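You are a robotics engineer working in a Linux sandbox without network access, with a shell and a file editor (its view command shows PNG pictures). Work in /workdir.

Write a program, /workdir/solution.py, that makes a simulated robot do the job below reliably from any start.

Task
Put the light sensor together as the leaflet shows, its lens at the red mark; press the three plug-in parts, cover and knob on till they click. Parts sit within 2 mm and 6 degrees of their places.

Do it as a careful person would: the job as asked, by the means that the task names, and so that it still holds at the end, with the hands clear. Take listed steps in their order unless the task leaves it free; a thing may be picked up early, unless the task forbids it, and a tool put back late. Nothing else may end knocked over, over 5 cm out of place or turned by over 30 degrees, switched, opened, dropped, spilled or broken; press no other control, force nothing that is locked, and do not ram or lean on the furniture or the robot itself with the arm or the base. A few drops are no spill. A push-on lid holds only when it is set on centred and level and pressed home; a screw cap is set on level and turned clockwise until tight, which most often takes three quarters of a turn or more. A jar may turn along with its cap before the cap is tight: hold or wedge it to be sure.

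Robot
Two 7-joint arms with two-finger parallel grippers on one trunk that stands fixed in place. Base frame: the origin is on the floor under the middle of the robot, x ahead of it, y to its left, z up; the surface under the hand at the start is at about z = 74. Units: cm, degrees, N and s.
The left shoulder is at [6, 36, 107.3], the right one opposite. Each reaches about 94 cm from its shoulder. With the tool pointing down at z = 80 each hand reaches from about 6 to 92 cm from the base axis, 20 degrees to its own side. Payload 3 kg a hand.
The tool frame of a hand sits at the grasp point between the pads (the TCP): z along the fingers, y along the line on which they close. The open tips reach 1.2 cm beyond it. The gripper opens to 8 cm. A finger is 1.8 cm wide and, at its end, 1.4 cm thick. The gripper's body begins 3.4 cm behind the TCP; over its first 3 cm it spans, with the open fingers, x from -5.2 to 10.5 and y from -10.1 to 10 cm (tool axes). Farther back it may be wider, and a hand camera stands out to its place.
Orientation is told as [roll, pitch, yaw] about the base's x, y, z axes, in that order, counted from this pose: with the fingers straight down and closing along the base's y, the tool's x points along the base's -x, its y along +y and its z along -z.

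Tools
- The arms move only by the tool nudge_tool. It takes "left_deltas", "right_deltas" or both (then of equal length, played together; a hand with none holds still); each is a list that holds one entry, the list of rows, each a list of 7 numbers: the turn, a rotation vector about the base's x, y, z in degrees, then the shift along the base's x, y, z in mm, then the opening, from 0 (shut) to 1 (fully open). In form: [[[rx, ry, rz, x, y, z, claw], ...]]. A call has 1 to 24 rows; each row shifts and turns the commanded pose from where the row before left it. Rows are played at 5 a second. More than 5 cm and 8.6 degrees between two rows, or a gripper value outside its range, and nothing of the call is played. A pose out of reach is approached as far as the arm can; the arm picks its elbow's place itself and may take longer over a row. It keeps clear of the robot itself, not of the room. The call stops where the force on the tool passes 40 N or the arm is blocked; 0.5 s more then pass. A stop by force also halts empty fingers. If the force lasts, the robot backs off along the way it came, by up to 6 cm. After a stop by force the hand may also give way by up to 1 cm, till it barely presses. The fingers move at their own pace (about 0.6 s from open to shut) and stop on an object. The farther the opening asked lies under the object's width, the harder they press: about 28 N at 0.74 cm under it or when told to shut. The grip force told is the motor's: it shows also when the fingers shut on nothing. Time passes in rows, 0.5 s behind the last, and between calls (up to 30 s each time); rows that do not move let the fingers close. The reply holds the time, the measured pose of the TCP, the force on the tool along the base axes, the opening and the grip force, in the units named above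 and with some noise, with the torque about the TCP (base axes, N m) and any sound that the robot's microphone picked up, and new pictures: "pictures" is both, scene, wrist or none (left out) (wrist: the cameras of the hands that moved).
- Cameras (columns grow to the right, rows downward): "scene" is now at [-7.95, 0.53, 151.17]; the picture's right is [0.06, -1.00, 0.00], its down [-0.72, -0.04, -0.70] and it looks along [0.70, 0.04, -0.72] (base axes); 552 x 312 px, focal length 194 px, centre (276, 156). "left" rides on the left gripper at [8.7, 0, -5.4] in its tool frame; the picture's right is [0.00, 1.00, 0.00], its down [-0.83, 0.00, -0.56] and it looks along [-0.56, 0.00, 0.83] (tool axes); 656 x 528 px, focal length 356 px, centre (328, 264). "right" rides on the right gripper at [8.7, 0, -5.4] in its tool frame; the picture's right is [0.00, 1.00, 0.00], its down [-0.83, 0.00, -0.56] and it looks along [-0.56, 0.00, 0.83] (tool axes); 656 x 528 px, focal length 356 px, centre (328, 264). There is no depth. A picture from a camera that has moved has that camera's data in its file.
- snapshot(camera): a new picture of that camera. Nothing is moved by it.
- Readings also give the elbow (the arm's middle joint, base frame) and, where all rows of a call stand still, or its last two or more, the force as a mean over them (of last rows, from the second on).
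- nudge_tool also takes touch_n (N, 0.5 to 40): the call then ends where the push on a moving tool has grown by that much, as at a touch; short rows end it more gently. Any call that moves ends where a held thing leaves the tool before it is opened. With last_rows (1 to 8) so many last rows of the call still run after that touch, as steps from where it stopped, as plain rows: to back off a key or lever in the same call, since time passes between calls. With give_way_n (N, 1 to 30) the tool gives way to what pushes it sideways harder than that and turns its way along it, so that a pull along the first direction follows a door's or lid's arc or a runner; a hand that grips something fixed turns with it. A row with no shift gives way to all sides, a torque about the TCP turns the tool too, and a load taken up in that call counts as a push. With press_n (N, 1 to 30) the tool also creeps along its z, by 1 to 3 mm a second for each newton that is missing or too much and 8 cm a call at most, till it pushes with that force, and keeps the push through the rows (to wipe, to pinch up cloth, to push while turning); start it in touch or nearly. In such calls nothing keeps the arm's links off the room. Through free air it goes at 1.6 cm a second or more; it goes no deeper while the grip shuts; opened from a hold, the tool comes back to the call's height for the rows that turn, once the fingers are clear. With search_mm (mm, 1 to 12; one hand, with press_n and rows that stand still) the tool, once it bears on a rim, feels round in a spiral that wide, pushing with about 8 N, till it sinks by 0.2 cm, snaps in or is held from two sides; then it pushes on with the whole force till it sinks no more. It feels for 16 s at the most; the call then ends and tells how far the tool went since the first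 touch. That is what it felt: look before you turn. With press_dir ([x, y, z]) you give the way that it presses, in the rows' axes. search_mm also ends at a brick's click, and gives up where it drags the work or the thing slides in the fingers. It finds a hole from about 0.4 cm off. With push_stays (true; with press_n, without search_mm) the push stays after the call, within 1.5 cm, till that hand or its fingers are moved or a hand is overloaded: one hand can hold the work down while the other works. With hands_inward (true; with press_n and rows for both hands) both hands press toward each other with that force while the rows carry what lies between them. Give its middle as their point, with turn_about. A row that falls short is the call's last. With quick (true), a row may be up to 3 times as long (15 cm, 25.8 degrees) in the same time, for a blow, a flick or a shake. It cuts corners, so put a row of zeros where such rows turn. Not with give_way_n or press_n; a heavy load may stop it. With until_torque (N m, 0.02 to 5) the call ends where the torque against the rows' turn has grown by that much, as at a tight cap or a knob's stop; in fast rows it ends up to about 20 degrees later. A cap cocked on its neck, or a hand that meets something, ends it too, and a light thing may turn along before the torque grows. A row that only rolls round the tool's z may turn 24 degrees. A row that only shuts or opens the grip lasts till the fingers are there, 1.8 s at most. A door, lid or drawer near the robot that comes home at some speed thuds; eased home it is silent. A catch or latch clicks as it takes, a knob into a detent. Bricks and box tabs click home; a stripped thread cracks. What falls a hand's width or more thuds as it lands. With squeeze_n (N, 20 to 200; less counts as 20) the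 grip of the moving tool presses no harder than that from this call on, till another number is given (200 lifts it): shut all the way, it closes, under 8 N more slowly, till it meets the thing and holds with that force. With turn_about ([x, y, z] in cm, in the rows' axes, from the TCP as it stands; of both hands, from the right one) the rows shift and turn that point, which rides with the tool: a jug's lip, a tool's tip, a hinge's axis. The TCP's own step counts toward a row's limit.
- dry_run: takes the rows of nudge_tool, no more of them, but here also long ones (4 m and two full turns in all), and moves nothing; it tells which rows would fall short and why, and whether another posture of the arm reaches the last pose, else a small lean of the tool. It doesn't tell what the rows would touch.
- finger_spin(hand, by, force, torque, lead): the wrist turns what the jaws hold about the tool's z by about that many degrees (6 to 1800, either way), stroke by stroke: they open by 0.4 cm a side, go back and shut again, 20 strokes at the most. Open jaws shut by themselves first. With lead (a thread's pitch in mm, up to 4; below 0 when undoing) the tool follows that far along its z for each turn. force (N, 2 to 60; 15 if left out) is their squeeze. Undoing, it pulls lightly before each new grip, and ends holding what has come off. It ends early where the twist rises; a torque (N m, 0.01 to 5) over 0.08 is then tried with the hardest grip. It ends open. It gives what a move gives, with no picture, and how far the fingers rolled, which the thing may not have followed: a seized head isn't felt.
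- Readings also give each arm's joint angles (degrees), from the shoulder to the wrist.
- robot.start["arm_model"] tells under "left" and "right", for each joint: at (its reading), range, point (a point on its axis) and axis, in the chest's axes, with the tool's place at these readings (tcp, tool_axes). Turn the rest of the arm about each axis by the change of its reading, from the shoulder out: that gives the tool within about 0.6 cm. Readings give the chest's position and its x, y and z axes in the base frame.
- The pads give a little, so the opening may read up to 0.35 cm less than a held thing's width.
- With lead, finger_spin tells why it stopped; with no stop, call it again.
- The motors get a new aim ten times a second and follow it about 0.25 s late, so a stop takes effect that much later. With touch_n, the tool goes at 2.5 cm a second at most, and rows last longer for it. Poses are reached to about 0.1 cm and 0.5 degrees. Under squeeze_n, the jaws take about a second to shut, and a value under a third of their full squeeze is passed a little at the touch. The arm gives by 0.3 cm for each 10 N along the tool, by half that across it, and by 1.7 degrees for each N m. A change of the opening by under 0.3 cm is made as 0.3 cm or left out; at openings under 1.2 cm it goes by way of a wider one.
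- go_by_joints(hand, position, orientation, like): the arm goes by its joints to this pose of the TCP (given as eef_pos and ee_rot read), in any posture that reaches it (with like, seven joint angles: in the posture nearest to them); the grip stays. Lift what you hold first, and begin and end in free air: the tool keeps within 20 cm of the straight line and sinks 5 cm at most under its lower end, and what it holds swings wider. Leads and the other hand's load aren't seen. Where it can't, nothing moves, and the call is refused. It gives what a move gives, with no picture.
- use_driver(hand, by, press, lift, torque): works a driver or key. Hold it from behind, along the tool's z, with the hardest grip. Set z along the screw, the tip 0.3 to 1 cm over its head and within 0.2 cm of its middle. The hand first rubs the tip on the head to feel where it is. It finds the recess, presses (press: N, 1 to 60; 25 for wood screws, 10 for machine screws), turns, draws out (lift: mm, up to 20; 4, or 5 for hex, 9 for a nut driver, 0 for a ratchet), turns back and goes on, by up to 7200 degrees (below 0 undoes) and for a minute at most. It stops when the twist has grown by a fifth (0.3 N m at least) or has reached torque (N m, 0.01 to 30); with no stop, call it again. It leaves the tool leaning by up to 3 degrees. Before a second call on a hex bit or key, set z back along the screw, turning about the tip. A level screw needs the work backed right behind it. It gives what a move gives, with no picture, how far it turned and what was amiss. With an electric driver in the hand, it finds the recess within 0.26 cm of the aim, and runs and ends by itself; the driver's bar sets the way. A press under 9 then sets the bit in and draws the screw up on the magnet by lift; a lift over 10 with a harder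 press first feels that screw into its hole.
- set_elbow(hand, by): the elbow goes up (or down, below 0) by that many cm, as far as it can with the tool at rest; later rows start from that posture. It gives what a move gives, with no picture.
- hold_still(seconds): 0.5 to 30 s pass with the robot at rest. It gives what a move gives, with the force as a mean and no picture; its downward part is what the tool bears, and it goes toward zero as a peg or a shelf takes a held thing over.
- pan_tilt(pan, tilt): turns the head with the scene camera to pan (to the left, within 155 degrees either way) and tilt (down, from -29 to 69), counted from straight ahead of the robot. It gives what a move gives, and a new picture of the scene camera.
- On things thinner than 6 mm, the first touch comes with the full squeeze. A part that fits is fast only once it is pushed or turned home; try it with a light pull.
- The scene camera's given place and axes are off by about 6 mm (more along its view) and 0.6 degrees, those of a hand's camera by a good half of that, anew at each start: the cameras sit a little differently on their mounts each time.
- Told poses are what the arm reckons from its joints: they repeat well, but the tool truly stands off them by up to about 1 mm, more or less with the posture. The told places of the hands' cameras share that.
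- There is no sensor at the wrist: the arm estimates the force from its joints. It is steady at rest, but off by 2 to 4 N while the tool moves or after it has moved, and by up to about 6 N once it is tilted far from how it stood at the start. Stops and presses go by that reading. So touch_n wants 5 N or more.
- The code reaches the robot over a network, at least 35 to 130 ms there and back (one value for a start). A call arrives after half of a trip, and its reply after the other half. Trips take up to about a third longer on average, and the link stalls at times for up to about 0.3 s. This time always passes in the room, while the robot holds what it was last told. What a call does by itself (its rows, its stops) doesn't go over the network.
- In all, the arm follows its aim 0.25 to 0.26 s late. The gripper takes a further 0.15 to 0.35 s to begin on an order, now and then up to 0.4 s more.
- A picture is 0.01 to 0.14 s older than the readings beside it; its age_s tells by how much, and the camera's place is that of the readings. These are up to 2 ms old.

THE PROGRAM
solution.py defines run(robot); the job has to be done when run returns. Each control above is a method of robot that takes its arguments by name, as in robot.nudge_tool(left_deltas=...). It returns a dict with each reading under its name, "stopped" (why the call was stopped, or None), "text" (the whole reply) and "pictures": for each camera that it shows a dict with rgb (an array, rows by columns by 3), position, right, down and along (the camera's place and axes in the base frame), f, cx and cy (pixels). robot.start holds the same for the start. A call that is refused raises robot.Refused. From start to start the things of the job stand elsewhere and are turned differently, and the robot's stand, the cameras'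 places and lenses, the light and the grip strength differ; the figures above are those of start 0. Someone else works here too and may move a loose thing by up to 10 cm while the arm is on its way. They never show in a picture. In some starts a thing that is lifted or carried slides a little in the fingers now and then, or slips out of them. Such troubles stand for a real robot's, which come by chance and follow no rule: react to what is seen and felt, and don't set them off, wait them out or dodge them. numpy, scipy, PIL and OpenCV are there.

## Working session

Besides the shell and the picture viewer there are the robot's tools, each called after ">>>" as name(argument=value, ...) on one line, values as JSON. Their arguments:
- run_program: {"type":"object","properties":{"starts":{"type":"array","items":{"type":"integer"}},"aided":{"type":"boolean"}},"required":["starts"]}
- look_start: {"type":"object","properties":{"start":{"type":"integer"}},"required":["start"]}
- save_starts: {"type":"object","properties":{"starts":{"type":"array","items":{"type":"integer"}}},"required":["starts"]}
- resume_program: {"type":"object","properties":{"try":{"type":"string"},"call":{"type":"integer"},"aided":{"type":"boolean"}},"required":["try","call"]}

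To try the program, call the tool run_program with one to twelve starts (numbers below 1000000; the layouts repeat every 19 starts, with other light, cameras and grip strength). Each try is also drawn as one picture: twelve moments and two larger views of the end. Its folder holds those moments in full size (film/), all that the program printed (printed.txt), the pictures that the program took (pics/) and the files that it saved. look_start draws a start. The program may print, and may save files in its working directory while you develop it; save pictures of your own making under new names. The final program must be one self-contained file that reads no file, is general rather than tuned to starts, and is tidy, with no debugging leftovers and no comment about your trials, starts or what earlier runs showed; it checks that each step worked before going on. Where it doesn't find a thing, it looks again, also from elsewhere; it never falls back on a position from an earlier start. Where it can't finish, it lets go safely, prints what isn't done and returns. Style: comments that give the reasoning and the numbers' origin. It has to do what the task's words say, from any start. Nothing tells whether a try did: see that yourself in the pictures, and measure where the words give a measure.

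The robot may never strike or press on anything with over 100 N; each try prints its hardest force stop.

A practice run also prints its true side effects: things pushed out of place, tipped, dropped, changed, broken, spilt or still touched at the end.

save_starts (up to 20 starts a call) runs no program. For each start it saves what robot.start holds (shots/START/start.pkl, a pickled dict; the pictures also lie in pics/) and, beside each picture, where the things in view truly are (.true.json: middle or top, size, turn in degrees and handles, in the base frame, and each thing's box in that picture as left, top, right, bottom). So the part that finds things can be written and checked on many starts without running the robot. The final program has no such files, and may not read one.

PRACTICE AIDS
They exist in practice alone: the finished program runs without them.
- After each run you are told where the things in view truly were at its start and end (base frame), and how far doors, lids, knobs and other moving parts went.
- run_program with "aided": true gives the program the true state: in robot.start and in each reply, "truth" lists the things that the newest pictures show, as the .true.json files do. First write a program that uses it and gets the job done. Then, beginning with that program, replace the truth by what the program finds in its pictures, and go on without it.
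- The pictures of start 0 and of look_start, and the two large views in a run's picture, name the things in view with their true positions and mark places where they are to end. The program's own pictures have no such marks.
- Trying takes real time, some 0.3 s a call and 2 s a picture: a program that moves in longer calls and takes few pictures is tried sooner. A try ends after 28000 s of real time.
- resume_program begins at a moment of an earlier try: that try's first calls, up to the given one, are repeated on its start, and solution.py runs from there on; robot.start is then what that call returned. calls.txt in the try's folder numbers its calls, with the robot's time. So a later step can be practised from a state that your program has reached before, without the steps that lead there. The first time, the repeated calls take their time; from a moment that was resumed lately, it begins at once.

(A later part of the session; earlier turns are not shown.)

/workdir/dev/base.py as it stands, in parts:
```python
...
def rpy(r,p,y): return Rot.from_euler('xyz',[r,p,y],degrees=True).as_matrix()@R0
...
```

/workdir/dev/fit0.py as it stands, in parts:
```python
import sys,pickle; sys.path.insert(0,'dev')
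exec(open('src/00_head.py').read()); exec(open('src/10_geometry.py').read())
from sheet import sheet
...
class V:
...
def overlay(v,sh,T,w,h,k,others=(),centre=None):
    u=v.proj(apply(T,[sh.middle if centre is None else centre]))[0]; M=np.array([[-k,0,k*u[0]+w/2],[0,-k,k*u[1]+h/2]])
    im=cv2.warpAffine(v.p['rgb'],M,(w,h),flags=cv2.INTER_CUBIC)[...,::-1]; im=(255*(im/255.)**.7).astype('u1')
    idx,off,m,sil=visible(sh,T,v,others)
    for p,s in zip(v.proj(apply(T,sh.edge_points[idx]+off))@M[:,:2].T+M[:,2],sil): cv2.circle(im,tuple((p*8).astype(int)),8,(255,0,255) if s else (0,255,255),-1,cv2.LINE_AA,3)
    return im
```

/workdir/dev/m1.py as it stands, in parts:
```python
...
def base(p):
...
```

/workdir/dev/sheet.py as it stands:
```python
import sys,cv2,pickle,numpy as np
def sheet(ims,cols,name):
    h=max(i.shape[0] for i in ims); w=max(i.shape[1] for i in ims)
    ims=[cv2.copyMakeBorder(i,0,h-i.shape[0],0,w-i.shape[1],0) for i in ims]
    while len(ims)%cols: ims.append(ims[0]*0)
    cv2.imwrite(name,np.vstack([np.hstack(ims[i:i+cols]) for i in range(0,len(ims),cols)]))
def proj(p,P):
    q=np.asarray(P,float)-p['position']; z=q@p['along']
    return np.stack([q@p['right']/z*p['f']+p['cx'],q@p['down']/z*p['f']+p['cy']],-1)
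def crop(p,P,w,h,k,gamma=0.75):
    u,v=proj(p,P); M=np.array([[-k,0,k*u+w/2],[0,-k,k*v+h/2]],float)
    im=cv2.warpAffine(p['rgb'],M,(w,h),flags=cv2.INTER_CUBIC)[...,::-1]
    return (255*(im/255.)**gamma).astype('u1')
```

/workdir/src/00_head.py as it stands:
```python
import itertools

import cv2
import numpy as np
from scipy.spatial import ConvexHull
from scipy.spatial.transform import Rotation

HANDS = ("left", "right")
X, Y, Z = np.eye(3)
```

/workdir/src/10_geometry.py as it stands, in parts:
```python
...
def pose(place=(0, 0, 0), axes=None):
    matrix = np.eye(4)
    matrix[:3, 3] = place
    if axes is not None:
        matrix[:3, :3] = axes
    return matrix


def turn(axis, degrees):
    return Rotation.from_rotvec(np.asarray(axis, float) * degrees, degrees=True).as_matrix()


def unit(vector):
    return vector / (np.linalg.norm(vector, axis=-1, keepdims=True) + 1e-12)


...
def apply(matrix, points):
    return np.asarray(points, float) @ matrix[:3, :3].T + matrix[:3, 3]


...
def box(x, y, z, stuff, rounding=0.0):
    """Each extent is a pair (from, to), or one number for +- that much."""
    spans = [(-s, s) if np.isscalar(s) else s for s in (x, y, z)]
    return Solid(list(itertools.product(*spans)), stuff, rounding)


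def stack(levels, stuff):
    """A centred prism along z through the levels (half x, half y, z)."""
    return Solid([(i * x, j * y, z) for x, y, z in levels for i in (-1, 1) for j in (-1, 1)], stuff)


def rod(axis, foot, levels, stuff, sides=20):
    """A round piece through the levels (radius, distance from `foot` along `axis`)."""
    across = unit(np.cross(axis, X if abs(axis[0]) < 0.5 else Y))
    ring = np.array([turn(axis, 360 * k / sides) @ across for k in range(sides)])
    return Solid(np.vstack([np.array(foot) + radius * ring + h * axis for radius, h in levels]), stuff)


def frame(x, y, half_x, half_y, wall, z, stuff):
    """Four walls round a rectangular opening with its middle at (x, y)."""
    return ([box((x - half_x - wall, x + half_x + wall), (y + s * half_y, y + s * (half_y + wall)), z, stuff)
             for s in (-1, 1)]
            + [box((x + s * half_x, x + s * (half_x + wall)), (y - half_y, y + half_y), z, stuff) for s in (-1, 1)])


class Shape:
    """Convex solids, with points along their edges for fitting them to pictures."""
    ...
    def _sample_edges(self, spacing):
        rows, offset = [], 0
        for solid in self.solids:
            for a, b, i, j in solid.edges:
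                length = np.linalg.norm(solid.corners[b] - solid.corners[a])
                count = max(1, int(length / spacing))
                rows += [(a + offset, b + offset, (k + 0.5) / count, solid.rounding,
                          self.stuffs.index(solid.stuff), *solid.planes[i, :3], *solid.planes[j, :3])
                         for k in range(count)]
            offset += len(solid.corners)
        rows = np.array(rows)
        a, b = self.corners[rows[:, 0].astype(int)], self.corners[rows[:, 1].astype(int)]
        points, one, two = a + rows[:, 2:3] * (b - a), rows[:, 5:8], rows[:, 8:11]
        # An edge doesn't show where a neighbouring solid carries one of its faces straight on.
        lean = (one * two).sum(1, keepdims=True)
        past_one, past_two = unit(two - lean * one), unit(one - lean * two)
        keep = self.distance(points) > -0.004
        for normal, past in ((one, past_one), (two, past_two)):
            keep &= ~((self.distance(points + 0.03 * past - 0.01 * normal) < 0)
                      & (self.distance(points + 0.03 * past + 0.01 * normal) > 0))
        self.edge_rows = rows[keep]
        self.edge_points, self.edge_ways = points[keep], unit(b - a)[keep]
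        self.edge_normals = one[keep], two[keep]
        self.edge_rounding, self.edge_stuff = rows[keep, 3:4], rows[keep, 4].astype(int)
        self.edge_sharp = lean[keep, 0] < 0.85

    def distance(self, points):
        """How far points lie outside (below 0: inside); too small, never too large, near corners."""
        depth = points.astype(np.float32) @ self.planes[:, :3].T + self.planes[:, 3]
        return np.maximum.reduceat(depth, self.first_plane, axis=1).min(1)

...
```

View /workdir/v/a.png

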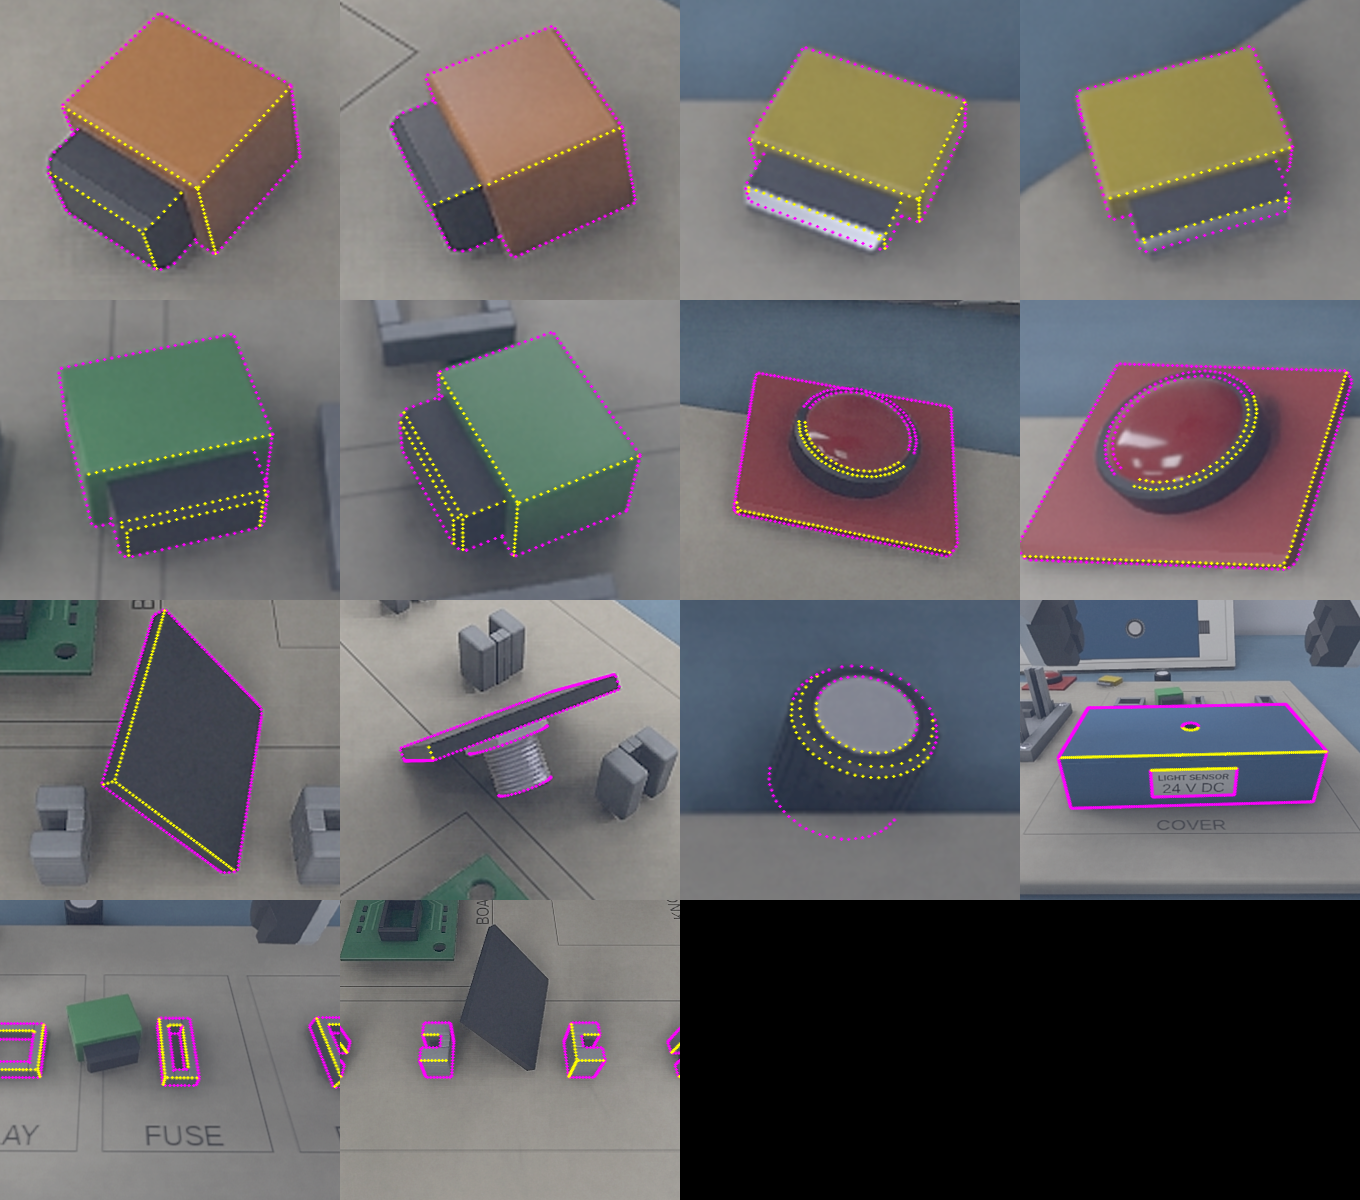

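```bash
cd /workdir && python3 - <<'E'
s=open('src/10_geometry.py').read()
s=s.replace("""        keep = self.distance(points) > -0.004
        for normal, past in ((one, past_one), (two, past_two)):
            keep &= ~((self.distance(points + 0.03 * past - 0.01 * normal) < 0)
""","""        keep, sharp = self.distance(points) > -0.004, lean[:, 0] < 0.85
        for normal, past in ((one, past_one), (two, past_two)):
            keep &= ~(sharp & (self.distance(points + 0.03 * past - 0.01 * normal) < 0)
""").replace("self.edge_sharp = lean[keep, 0] < 0.85","self.edge_sharp = sharp[keep]")
open('src/10_geometry.py','w').write(s)
E
cat > dev/m3.py <<'E'
exec(open('dev/fit0.py').read())
from base import rpy
L=pickle.load(open('runs/003_start0/log.pkl','rb')); L4=pickle.load(open('runs/004_start0/log.pkl','rb'))
CAL={'left':np.array([0.2001,0.0406,-0.3137,0.0736,-0.072,-0.4183]),'right':np.array([0.3824,0.0933,-0.4207,-0.0954,0.1566,-0.2635])}
def hand(o):
    S=[box(2.2,10.1,(-4.2,-3.4),'g'),box(3.15,10.3,(-10,-4.2),'g'),box((-5.2,-3),1.9,(-9.8,-5.2),'g'),box((7,10.5),1.3,(-8,-4.2),'g'),rod(Z,(0,0,0),[(4.4,-20),(4.4,-12)],'g')]
    for s in(-1,1):
        S+=[box(.88,(s*o/2,s*(o/2+1.38)),(-.4,1.15),'g'),box(1.05,(s*(o/2+.8),s*(o/2+2.6)),(-3.4,-1.9),'g')]
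    return Shape(S,.25)
ims=[]
for i,p,R,o in[(1,[55,8,98],rpy(0,0,-10),8),(4,[55,-2,98],rpy(0,0,-90),2)]:
    ims.append(overlay(V(L[i],CAL['right']),hand(o),pose(p,R),700,600,3 if i==1 else 2.2))
for i in(2,4):
    r=L4[i]['reading']; ims.append(overlay(V(L4[i],CAL['right']),hand(1.6),pose(r['left_eef_pos'],rpy(*r['left_ee_rot'])),700,600,1.3,centre=(0,0,-3)))
sheet(ims,2,'v/a.png')
E
OMP_NUM_THREADS=1 python3 dev/m3.py
```

```text
(no output)
```

View /workdir/v/a.png

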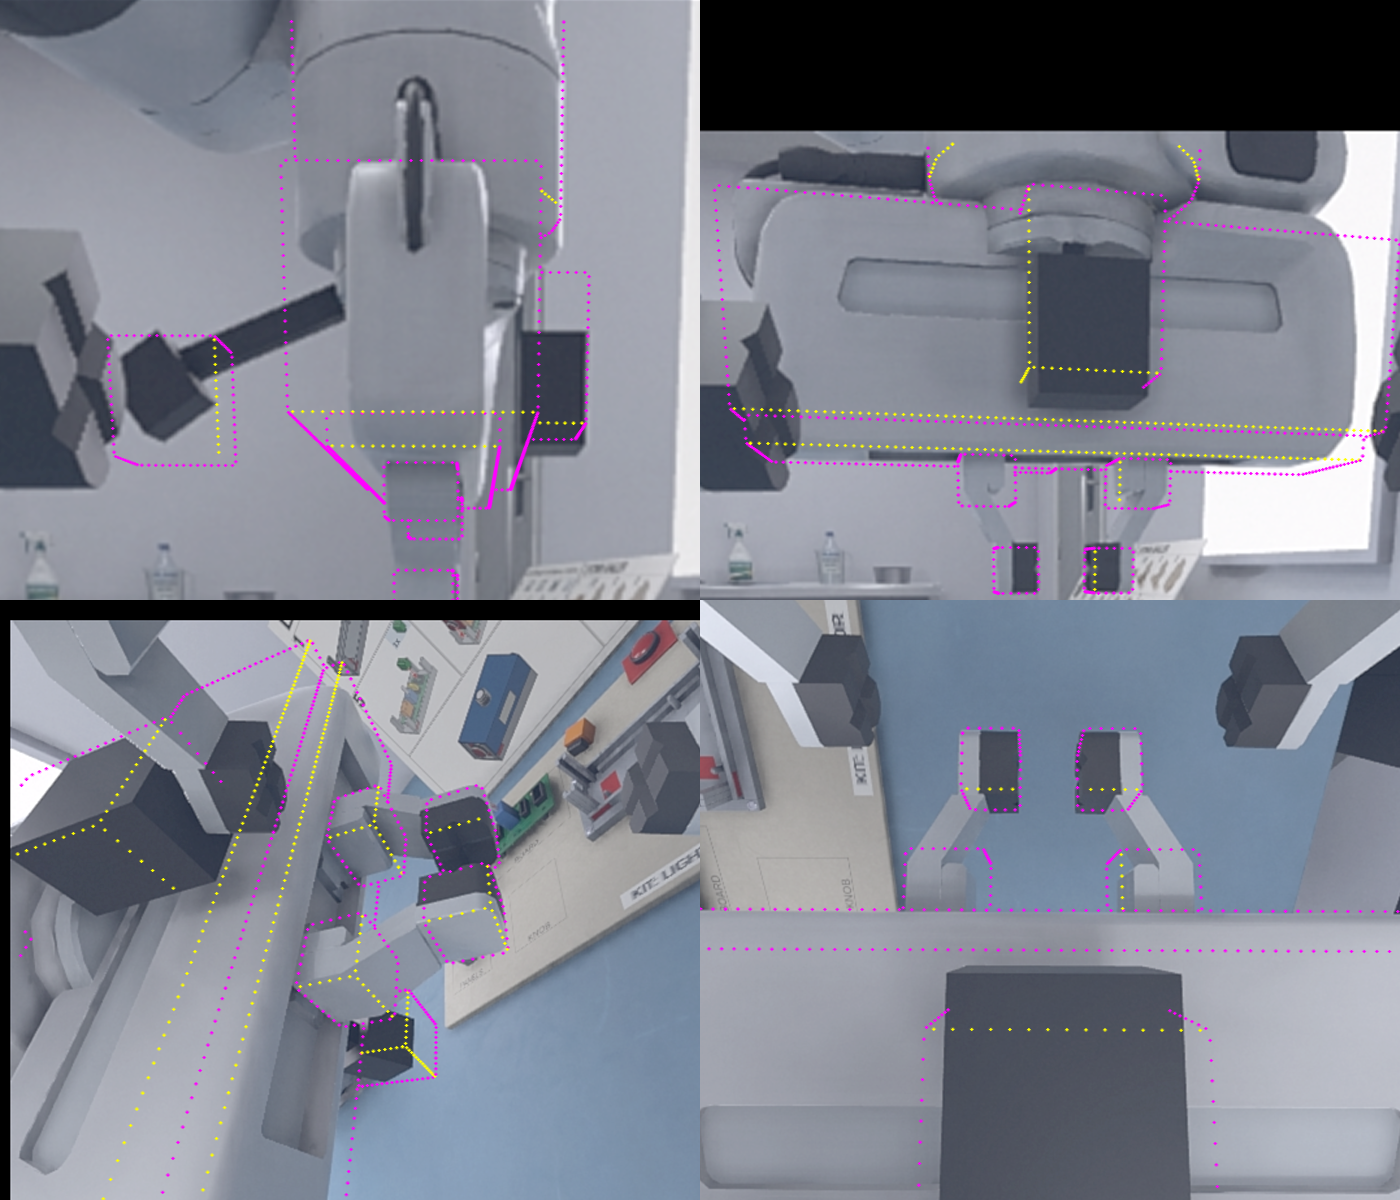

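```bash
cd /workdir && cat > src/20_shapes.py <<'E'


# --------------------------------------------------------------------------
# The kit. Sizes are in cm, measured by fitting these solids to close-up
# pictures from several sides. Every thing has the axes that it has in the
# finished sensor: x across, y along it toward the red mark, z up from its
# underside. So each seat is a plain shift from the base.
# --------------------------------------------------------------------------

TRAY_HALF, TRAY_THICKNESS = (11.0, 25.0), 0.8
PINS = ((-1.625, 3.7), (1.625, -2.2))
SOCKETS = {"relay": (2.48, 0.54, 0.79), "fuse": (-1.55, 0.79, 0.19), "plug": (-3.3, 0.84, 0.39)}  # y, half sizes
SIGNS = (-1, 1)


def tray_solids():
    """The kit board with the nest of the base and the holders that the parts came in."""
    solids = [box(*TRAY_HALF, (-TRAY_THICKNESS, 0), "tray")] + frame(0, 0, 2.67, 5.57, 0.78, (0, 0.76), "grey")
    for y, (_, half_x, half_y) in zip((-10.5, -15.8, -21.1), SOCKETS.values()):
        solids += frame(4.5, y, half_x + 0.03, half_y + 0.03, 0.28, (0, 0.48), "grey")
    for x, side in itertools.product((-4.0, 4.5), SIGNS):
        solids += [box((x + side * inner, x + side * 2.29), y, (0, 1.38), "grey")
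                   for inner, y in ((1.42, (19.84, 20.28)), (2.01, (20.28, 20.72)), (1.42, (20.72, 21.16)))]
    return solids + [box((2.8, 6.2), (y - 0.25, y + 0.25), (0, 0.8), "grey") for y in (9.75, 15.25)]


def base_solids():
    """Floor, red mark, low walls, ledges for the board, slotted posts and two pins."""
    solids = [box(2.6, 5.5, (0, 0.25), "grey"), box(1.1, (3.0, 4.4), (0.25, 0.265), "red")]
    for s in SIGNS:
        solids += [box((s * 2.31, s * 2.6), 5.5, (0.25, 1.35), "grey"),
                   box((s * 1.86, s * 2.31), 4.0, (0.25, 0.75), "grey")]
        solids += [box((s * inner, s * 2.245), (t * y0, t * y1), (0.25, 3.77), "grey") for t in SIGNS
                   for inner, y0, y1 in ((1.615, 4.515, 4.81), (2.0, 4.81, 5.2), (1.615, 5.2, 5.5))]
    return solids + [rod(Z, (x, y, 0), [(0.2, 0.25), (0.2, 1.2), (0.12, 1.45)], "grey", 12) for x, y in PINS]


def board_solids():
    """The circuit board: trimmer with its shaft, three sockets, two holes for the pins."""
    solids = [box(2.2, 4.3, (0, 0.16), "board"), box(0.7, 0.7, (0.16, 2.36), "blue", 0.06),
              rod(Z, (0, 0, 0), [(0.3, 2.36), (0.3, 4.05), (0.2, 4.2)], "metal", 16)]
    for y, half_x, half_y in SOCKETS.values():
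        solids += frame(0, y, half_x, half_y, 0.18, (0.16, 0.76), "dark")
    return solids + [rod(Z, (x, y, 0), [(0.25, 0.1), (0.25, 0.175)], "hole", 12) for x, y in PINS]


def plug_in_solids(name, half_x, half_y, top, stuff, foot_stuff):
    """A rounded body on a chamfered foot, 0.04 smaller all round than its socket."""
    x, y = SOCKETS[name][1] - 0.04, SOCKETS[name][2] - 0.04
    return [box(half_x, half_y, (0.6, top), stuff, 0.07),
            stack([(x - 0.07, y - 0.07, 0), (x, y, 0.15), (x, y, 0.6)], foot_stuff)]


def panel_plate(stuff):
    return stack([(1.865, 0.07, 0), (1.94, 0.145, 0.15), (1.94, 0.145, 3.45)], stuff)


def cover_solids():
    """Lid with the hole for the shaft, two walls, and the label on the wall toward -x."""
    return ([box(2.6, 5.5, (2.42, 2.67), "blue"), rod(Z, (0, 0, 0), [(0.4, 2.6), (0.4, 2.685)], "hole"),
             box((-2.615, -2.6), 1.82, (0.53, 1.96), "white")]
            + [box((s * 2.31, s * 2.6), 5.5, (0, 2.42), "blue") for s in SIGNS])


BOSS = (0, 0, 1.88)  # where the lens and the connector stand on their plates
SHAPES = {
    "tray": Shape(tray_solids(), 0.25),
    "base": Shape(base_solids(), 0.2),
    "board": Shape(board_solids()),
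    "relay": Shape(plug_in_solids("relay", 0.74, 0.995, 2.3, "orange", "dark"), 0.1),
    "fuse": Shape(plug_in_solids("fuse", 0.95, 0.25, 1.9, "yellow", "metal"), 0.1),
    "plug": Shape(plug_in_solids("plug", 1.01, 0.55, 2.1, "green", "dark"), 0.1),
    "lens panel": Shape([panel_plate("red"), rod(Y, BOSS, [(1.08, 0.145), (1.08, 0.645)], "dark"),
                         rod(Y, BOSS, [(0.95, 0.645), (0.75, 0.72), (0.35, 0.78)], "red")]),
    "socket panel": Shape([panel_plate("dark"), rod(-Y, BOSS, [(0.82, 0.145), (0.82, 0.41)], "metal", 12),
                           rod(-Y, BOSS, [(0.59, 0.41), (0.59, 1.45)], "metal", 16)]),
    "cover": Shape(cover_solids(), 0.25),
    "knob": Shape([rod(Z, (0, 0, 0), [(0.81, 0), (0.81, 1.2), (0.74, 1.3)], "dark"),
                   rod(Z, (0, 0, 0), [(0.56, 1.3), (0.56, 1.315)], "white")], 0.1),
}
E
cat > src/40_arms.py <<'E'


# --------------------------------------------------------------------------
# The arms' geometry
# --------------------------------------------------------------------------

DOWN = np.diag([-1.0, 1.0, -1.0])  # the tool's axes at roll, pitch, yaw = 0


class Arm:
    """Forward and inverse kinematics from robot.start["arm_model"], for many poses at once."""

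    def __init__(self, start, hand):
        model = start["arm_model"][hand]
        chest = pose(start["chest position"], np.array(start["chest axes"]).T)
        self.at = np.array(model["at"])
        self.points = apply(chest, model["point"])
        self.axes = unit(np.array(model["axis"]) @ chest[:3, :3].T)
        self.crosses = np.array([np.cross(np.eye(3), axis) for axis in self.axes])
        self.tool = chest @ pose(model["tcp"], Rotation.from_matrix(np.array(model["tool_axes"]).T).as_matrix())
        # Some room is left at each end for the straight moves that follow a planned posture;
        # joint 6 stays above 8 degrees, where the hand's camera is clear of the forearm.
        self.low, self.high = np.array(model["range"]).T + np.array([[6], [-6]])
        self.low[5] = 8
        # Elbow up and the wrist straight: the middle of the postures that suit a table.
        self.easy = np.array([15, 30, 0, 100, 0, 70, -45.0])
        self.leeway = np.array([90, 90, 60, 110, 130, 85, 170.0])

    def forward(self, joints):
        """The tool's poses, and a point on each joint's axis with the axis."""
        angles = np.radians(np.atleast_2d(joints) - self.at)[:, :, None, None]
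        turns = np.eye(3) + np.sin(angles) * self.crosses + (1 - np.cos(angles)) * (self.crosses @ self.crosses)
        axes, shift = np.tile(np.eye(3), (len(turns), 1, 1)), np.zeros((len(turns), 3))
        points, ways = [], []
        for j in range(7):
            points.append(axes @ self.points[j] + shift)
            ways.append(axes @ self.axes[j])
            axes = axes @ turns[:, j]
            shift = points[-1] - axes @ self.points[j]
        tools = np.tile(np.eye(4), (len(turns), 1, 1))
        tools[:, :3, :3], tools[:, :3, 3] = axes @ self.tool[:3, :3], axes @ self.tool[:3, 3] + shift
        return tools, np.stack(points, 1), np.stack(ways, 1)

    def solve(self, tools, joints, rounds=36, ease=0.25):
        """Damped least squares from the given joints; the spare joint drifts toward the easy posture."""
        joints = np.array(joints, float)
        for step in range(rounds):
            now, points, ways = self.forward(joints)
            spin = Rotation.from_matrix(tools[:, :3, :3] @ now[:, :3, :3].transpose(0, 2, 1)).as_rotvec()
            error = np.hstack([(tools[:, :3, 3] - now[:, :3, 3]) / 30, spin])  # 30 cm count as a radian
            jacobian = np.concatenate([np.cross(ways, now[:, None, :3, 3] - points) / 30, ways], 2).transpose(0, 2, 1)
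            free = np.ones_like(joints)
            drift = -ease * (step < rounds - 8) * self._strain(joints, 3)
            for _ in range(2):  # a joint that would run into its limit is left out of the second try
                held = jacobian * free[:, None]
                rest = error - (held @ drift[..., None])[..., 0]
                pull = np.linalg.solve(held @ held.transpose(0, 2, 1) + 4e-4 * np.eye(6), rest[..., None])
                change = free * drift + (held.transpose(0, 2, 1) @ pull)[..., 0]
                free = free * ~(((joints <= self.low) & (change < 0)) | ((joints >= self.high) & (change > 0)))
            change *= np.minimum(1, 0.4 / (np.abs(change).max(1, keepdims=True) + 1e-9))
            joints = np.clip(joints + np.degrees(change), self.low, self.high)
        return joints, np.linalg.norm(error, axis=1) < 0.003

    def _strain(self, joints, power):
        return ((joints - self.easy) / self.leeway) ** power

    def postures(self, tools, now=None):
        """The best posture for each tool pose and its cost (infinite: out of reach)."""
        tools = np.asarray(tools)
        seeds = [self.easy + [0, 0, 0, 0, wrist, 0, roll] for wrist, roll in ((0, -100), (0, 100), (80, -60), (80, 90))]
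        seeds = np.array(seeds + ([] if now is None else [now]))
        joints, reached = self.solve(np.repeat(tools, len(seeds), 0), np.tile(seeds, (len(tools), 1)))
        room = np.minimum(joints - self.low, self.high - joints)
        cost = self._strain(joints, 4).sum(1) + (np.maximum(0, 1 - room / 15) ** 2).sum(1)
        if now is not None:
            cost += np.abs(joints - now).max(1) / 300
        cost = np.where(reached, cost, np.inf).reshape(len(tools), -1)
        best = cost.argmin(1)
        return joints.reshape(len(tools), -1, 7)[np.arange(len(tools)), best], cost.min(1)

    def balls(self, joints):
        """Balls that wrap the arm from the shoulder to the flange: centres and radii."""
        tools, points, _ = self.forward(joints)
        shoulder, elbow, wrist = points[:, 1], points[:, 3], points[:, 5]
        centres = [shoulder + t * (elbow - shoulder) for t in (0, 0.33, 0.67, 1)]
        centres += [elbow + t * (wrist - elbow) for t in (0.25, 0.5, 0.75, 1)]
        centres += [tools[:, :3, 3] - back * tools[:, :3, 2] for back in (23, 15)]
        return np.stack(centres, 1), np.array([11, 9, 10, 11, 9, 8, 10, 10, 6.5, 6.5])
E
cat > dev/e4.py <<'E'
import pickle
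def run(robot):
    np.set_printoptions(precision=2,suppress=True,linewidth=200)
    st=robot.start; arms={h:Arm(st,h) for h in HANDS}; S={'last':st}; log=[]; claw={'left':1,'right':1}
    def keep(r,tag):
        for c,p in r['pictures'].items():
            p=dict(p); p.update(tag=tag,cam=c,reading={k:v for k,v in r.items() if k!='pictures'}); log.append(p)
    keep(st,'start')
    th={t['name']:t for t in st['truth']}; kit=np.array(th['sensor kit board']['centre']); kit[2]=74.8
    CP=np.array([8.7,0,-5.4]); CA=np.array([-.563,0,.826])
    def go(h,T,q):
        try: S['last']=robot.go_by_joints(hand=h,position=T[:3,3].tolist(),orientation=Rotation.from_matrix(T[:3,:3]@DOWN).as_euler('xyz',degrees=True).tolist(),like=q.tolist())
        except robot.Refused as e: print('refused',e); return False
        print(h,q,np.array(S['last'][h+'_joint angles'])-q,S['last']['t'],S['last']['stopped']); return True
    def pic(h,tag):
        r=robot.nudge_tool(**{h+'_deltas':[[[0]*6+[claw[h]]]*2]},pictures='wrist'); S['last']=r; keep(r,tag)
    def look(h,target,yaw,dist,tag):
        Ts=[]
        for lean in (0,10,20,30):
            out=unit((target-arms[h].points[0])*[1,1,0]); R=turn(np.cross(out,Z),lean)@turn(Z,yaw)@DOWN
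            Ts.append(pose(target-R@(CP+dist*CA),R))
        q,c=arms[h].postures(Ts,np.array(S['last'][h+'_joint angles'])); c=c+np.arange(4)*.3+np.array([1e9 if T[2,3]<83 else 0 for T in Ts]); i=c.argmin()
        if c[i]>1e6: print('unreachable',h,yaw); return
        if go(h,Ts[i],q[i]): pic(h,tag)
    def park(h):
        T=pose((42,30 if h=='left' else -30,106),DOWN); q,c=arms[h].postures([T],np.array(S['last'][h+'_joint angles'])); go(h,T,q[0])
    park('right')
    for h,s in(('left',1),('right',-1)):
        for yaw in(70,0,-80,-170): look(h,kit+[3,12*s,0],yaw*s,25,'survey')
        look(h,kit+[0,0,1],-60*s,17,'base')
        claw[h]=.3; robot.nudge_tool(**{h+'_deltas':[[[0]*6+[claw[h]]]*4]})
        look(h,kit+[4,12*s,1],0,17,'side'); claw[h]=1; robot.nudge_tool(**{h+'_deltas':[[[0]*6+[claw[h]]]*4]})
        park(h)
    pickle.dump(log,open('log.pkl','wb'))
E
cat src/00_head.py src/10_geometry.py src/40_arms.py dev/e4.py > solution.py
```

```text
(no output)
```

>>> run_program(starts=[20,22], aided=true)

```text
start 20: the program ran to its end; ended at 59 s after 31 calls; force stops 0; side effects: none; picture: runs/005_start20/film.png
truly, at the start (base frame, cm): lens panel middle [66.5, 16.0, 75.2], turned 148.0 degrees; socket panel middle [77.6, 8.8, 75.7], turned 161.0 degrees; circuit board middle [73.5, 11.5, 77.7], turned -90.0 degrees; relay middle [68.0, 7.2, 75.5], turned 0.0 degrees; blade fuse middle [76.7, -20.7, 75.1], turned -38.0 degrees; terminal plug middle [63.9, 9.5, 75.3], turned -25.0 degrees; sensor cover middle [78.1, -3.4, 76.1], turned -96.0 degrees; trimmer knob middle [69.8, -9.5, 75.4], turned -12.0 degrees; sensor base middle [69.0, -1.0, 76.7], turned -90.0 degrees; yellow cloth middle [61.6, -47.9, 75.7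], its own corners [[71.7, -45.4, 74.8], [69.6, -53.4, 74.1], [56.4, -51.5, 74.1], [56.7, -37.9, 74.1]], 29% lying open; sensor kit board middle [69.0, -1.0, 75.1], turned -90.0 degrees; grey t-shirt middle [65.7, 46.7, 78.4], its own corners (two of the hem, then the upper outer ends) [[66.6, 37.3, 74.4], [63.8, 47.8, 74.2], [78.6, 38.7, 75.2], [59.7, 39.8, 74.1]], the middle of its top edge [68.9, 57.8, 74.4], 12% lying open
truly, at the end (base frame, cm): lens panel middle [66.5, 16.0, 75.2], turned 148.0 degrees; socket panel middle [77.6, 8.8, 75.7], turned 161.0 degrees; circuit board middle [73.5, 11.5, 77.7], turned -90.0 degrees; relay middle [68.0, 7.2, 75.5], turned 0.0 degrees; blade fuse middle [76.7, -20.7, 75.1], turned -38.0 degrees; terminal plug middle [63.9, 9.5, 75.3], turned -25.0 degrees; sensor cover middle [78.1, -3.4, 76.1], turned -96.0 degrees; trimmer knob middle [69.8, -9.5, 75.4], turned -12.0 degrees; grey t-shirt middle [65.7, 46.7, 78.4], its own corners (two of the hem, then the upper outer ends) [[66.6, 37.3, 74.4], [63.8, 47.8, 74.2], [78.6, 38.7, 75.2], [59.7, 39.8, 74.1]], the middle of its top edge [68.9, 57.8, 74.4], 12% lying open; yellow cloth middle [61.6, -47.9, 75.7], its own corners [[71.7, -45.4, 74.8], [69.6, -53.4, 74.1], [56.4, -51.5, 74.1], [56.7, -37.9, 74.1]], 29% lying open
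right [  6.96 -32.13   2.33 151.64   1.43  60.48   8.25] [ 0.14 -0.07 -0.23  0.16  0.07 -0.38 -0.25] 1.9 None
left [ 43.29  41.2  -22.88  87.02  18.11  55.46  85.15] [-1.09 -0.1   1.18 -0.32 -0.81  0.24  0.55] 4.3 None
left [ 19.85  29.89   2.87 102.6   -1.94  47.55  23.62] [-0.15 -0.09  0.13  0.3   0.14 -0.45 -0.32] 7.5 None
left [  3.22  34.85  15.91  95.87 -11.65  50.9  -56.23] [ 0.08  0.05 -0.21 -0.07  0.35  0.2  -0.27] 11.2 None
left [   1.96   50.75   25.     70.99  -21.6    62.77 -141.36] [-0.76  0.35  1.2  -0.19 -1.3   0.33  0.66] 14.9 None
left [ 41.78  47.62 -15.03  82.62  14.15  51.62 -37.4 ] [-2.08 -0.52  2.73  0.28 -2.35 -0.52  1.1 ] 19.2 None
left [ 35.86  45.36 -18.61  87.74  17.31  49.76  11.14] [-0.56 -0.36  0.71  0.46 -0.41 -0.66  0.36] 24.4 None
left [  7.02 -32.07   2.35 151.58   1.43  60.47   8.28] [-0.22 -0.23  0.25  0.12  0.07 -0.17 -0.18] 30.6 None
right [ 45.3   40.61 -26.85  89.51  21.04  54.95  81.84] [-1.1  -0.31  1.55 -0.01 -1.44 -0.25  0.96] 33.4 None
right [ 18.11  28.71   2.9  104.59  -1.91  46.75  21.98] [ 0.19  0.19 -0.2  -0.19 -0.09  0.25 -0.18] 36.6 None
right [  1.64  33.83  15.6   97.52 -11.24  50.19 -58.03] [ 0.26  0.07 -0.3  -0.22  0.04  0.11 -0.07] 40.3 None
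right [  -0.29   49.36   25.32   73.61  -21.63   61.68 -142.5 ] [-0.61  0.34  0.98 -0.21 -0.57  0.32 -0.1 ] 44.0 None
right [ 40.97  45.81 -15.33  85.98  14.3   50.14 -39.11] [-1.57 -0.31  2.03  0.02 -1.9  -0.34  1.21] 48.2 None
right [ 34.93  44.22 -19.03  89.93  17.59  48.82   9.27] [-0.43 -0.22  0.53  0.17 -0.09 -0.22  0.13] 53.3 None
right [  6.96 -32.13   2.33 151.64   1.43  60.48   8.25] [-0.06  0.03 -0.03 -0.04  0.17  0.02 -0.25] 59.4 None

start 22: the program ran to its end; ended at 59 s after 31 calls; force stops 0; side effects: none; picture: runs/005_start22/film.png
truly, at the start (base frame, cm): lens panel middle [60.4, 24.9, 75.2], turned 141.0 degrees; socket panel middle [77.1, 9.4, 74.8], turned 136.0 degrees; circuit board middle [70.7, 23.1, 77.6], turned -143.0 degrees; relay middle [59.8, 20.7, 75.5], turned -1.0 degrees; blade fuse middle [77.1, 11.5, 74.3], turned 22.0 degrees; terminal plug middle [68.3, 0.9, 75.3], turned 169.0 degrees; sensor cover middle [59.5, -6.0, 76.1], turned -88.0 degrees; trimmer knob middle [69.4, 12.9, 75.4], turned 46.0 degrees; yellow cloth middle [56.6, -37.9, 75.7], its own corners [[66.7, -35.4, 74.8], [64.6, -43.4, 74.1], [51.4, -41.5, 74.1], [51.7, -27.9, 74.1]], 29% lying open; grey t-shirt middle [60.7, 56.7, 78.4], its own corners (two of the hem, then the upper outer ends) [[61.5, 47.3, 74.4], [58.8, 57.8, 74.2], [73.6, 48.7, 75.2], [54.7, 49.8, 74.1]], the middle of its top edge [63.9, 67.8, 74.4], 12% lying open; sensor base middle [64.0, 9.0, 76.7], turned -90.0 degrees; sensor kit board middle [64.0, 9.0, 75.1], turned -90.0 degrees
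truly, at the end (base frame, cm): lens panel middle [60.4, 24.9, 75.2], turned 141.0 degrees; socket panel middle [77.1, 9.4, 74.8], turned 136.0 degrees; circuit board middle [70.7, 23.1, 77.6], turned -143.0 degrees; relay middle [59.8, 20.7, 75.5], turned -1.0 degrees; blade fuse middle [77.1, 11.5, 74.3], turned 22.0 degrees; terminal plug middle [68.3, 0.9, 75.3], turned 169.0 degrees; sensor cover middle [59.5, -6.0, 76.1], turned -88.0 degrees; trimmer knob middle [69.4, 12.9, 75.4], turned 46.0 degrees; yellow cloth middle [56.6, -37.9, 75.7], its own corners [[66.7, -35.4, 74.8], [64.6, -43.4, 74.1], [51.4, -41.5, 74.1], [51.7, -27.9, 74.1]], 29% lying open; grey t-shirt middle [60.7, 56.7, 78.4], its own corners (two of the hem, then the upper outer ends) [[61.5, 47.3, 74.4], [58.8, 57.8, 74.2], [73.6, 48.7, 75.2], [54.7, 49.8, 74.1]], the middle of its top edge [63.9, 67.8, 74.4], 12% lying open; sensor base middle [64.0, 9.0, 76.7], turned -90.0 degrees; sensor kit board middle [64.0, 9.0, 75.1], turned -90.0 degrees
right [  7.41 -32.1    1.93 151.64   1.18  60.47   8.48] [-0.01 -0.2   0.07  0.16 -0.18 -0.17  0.02] 1.9 None
left [ 42.44  27.65 -25.33 110.02  16.09  45.78  78.31] [-1.24 -0.25  1.33 -0.02 -0.99 -0.08  0.59] 4.5 None
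left [ 12.29  18.26   2.86 121.54  -1.38  40.23  16.04] [ 0.11 -0.06 -0.16  0.06 -0.12 -0.13  0.16] 7.7 None
left [ -3.82  23.44  13.59 114.16  -7.83  43.25 -65.61] [ 0.12 -0.04 -0.29 -0.06  0.33  0.15 -0.39] 11.4 None
left [ -10.2    36.46   25.99   96.14  -19.32   51.89 -146.6 ] [-0.1   0.14  0.11 -0.34 -0.18  0.41 -0.2 ] 15.0 None
left [ 39.6   33.35 -15.83 108.35  13.47  40.1  -44.13] [-2.3  -0.35  2.33  0.15 -1.87 -0.5   0.93] 19.1 None
left [ 32.75  33.61 -19.87 108.97  16.92  40.27   2.91] [-1.15 -0.31  1.27  0.23 -0.82 -0.47  0.39] 23.9 None
left [  7.01 -32.06   2.34 151.6    1.43  60.44   8.27] [-0.11 -0.14 -0.04  0.2   0.07 -0.24  0.03] 29.8 None
right [ 54.81  41.39 -27.57  88.51  21.8   55.52  90.68] [-1.11 -0.29  1.37 -0.21 -1.2  -0.02  0.52] 32.7 None
right [ 28.14  28.47   2.76 105.    -1.81  46.58  31.83] [ 0.16  0.03 -0.16 -0.2  -0.19  0.22  0.27] 35.8 None
right [  9.7   31.94  16.93 100.97 -11.8   48.84 -47.96] [ 1.2  -0.14 -1.43 -0.17  1.1   0.06 -0.94] 39.4 None
right [   8.17   47.     24.44   77.51  -20.48   59.84 -133.95] [-1.07  0.6   1.76 -0.41 -1.62  0.76  0.75] 43.1 None
right [ 43.77  47.3   -8.05  81.87   7.57  51.37 -26.43] [-1.97 -0.2   2.55  0.03 -2.17 -0.07  1.03] 47.4 None
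right [ 41.49  42.68 -15.57  91.71  14.28  47.58  20.19] [-0.59 -0.18  0.77  0.09 -0.38 -0.18  0.21] 52.4 None
right [  6.98 -32.11   2.34 151.63   1.43  60.47   8.27] [-0.08 -0.19 -0.04  0.07  0.07 -0.17 -0.17] 58.6 None
```

```bash
ls /workdir/runs
```

```text
002_start0
003_start0
004_start0
005_start20
005_start22
```

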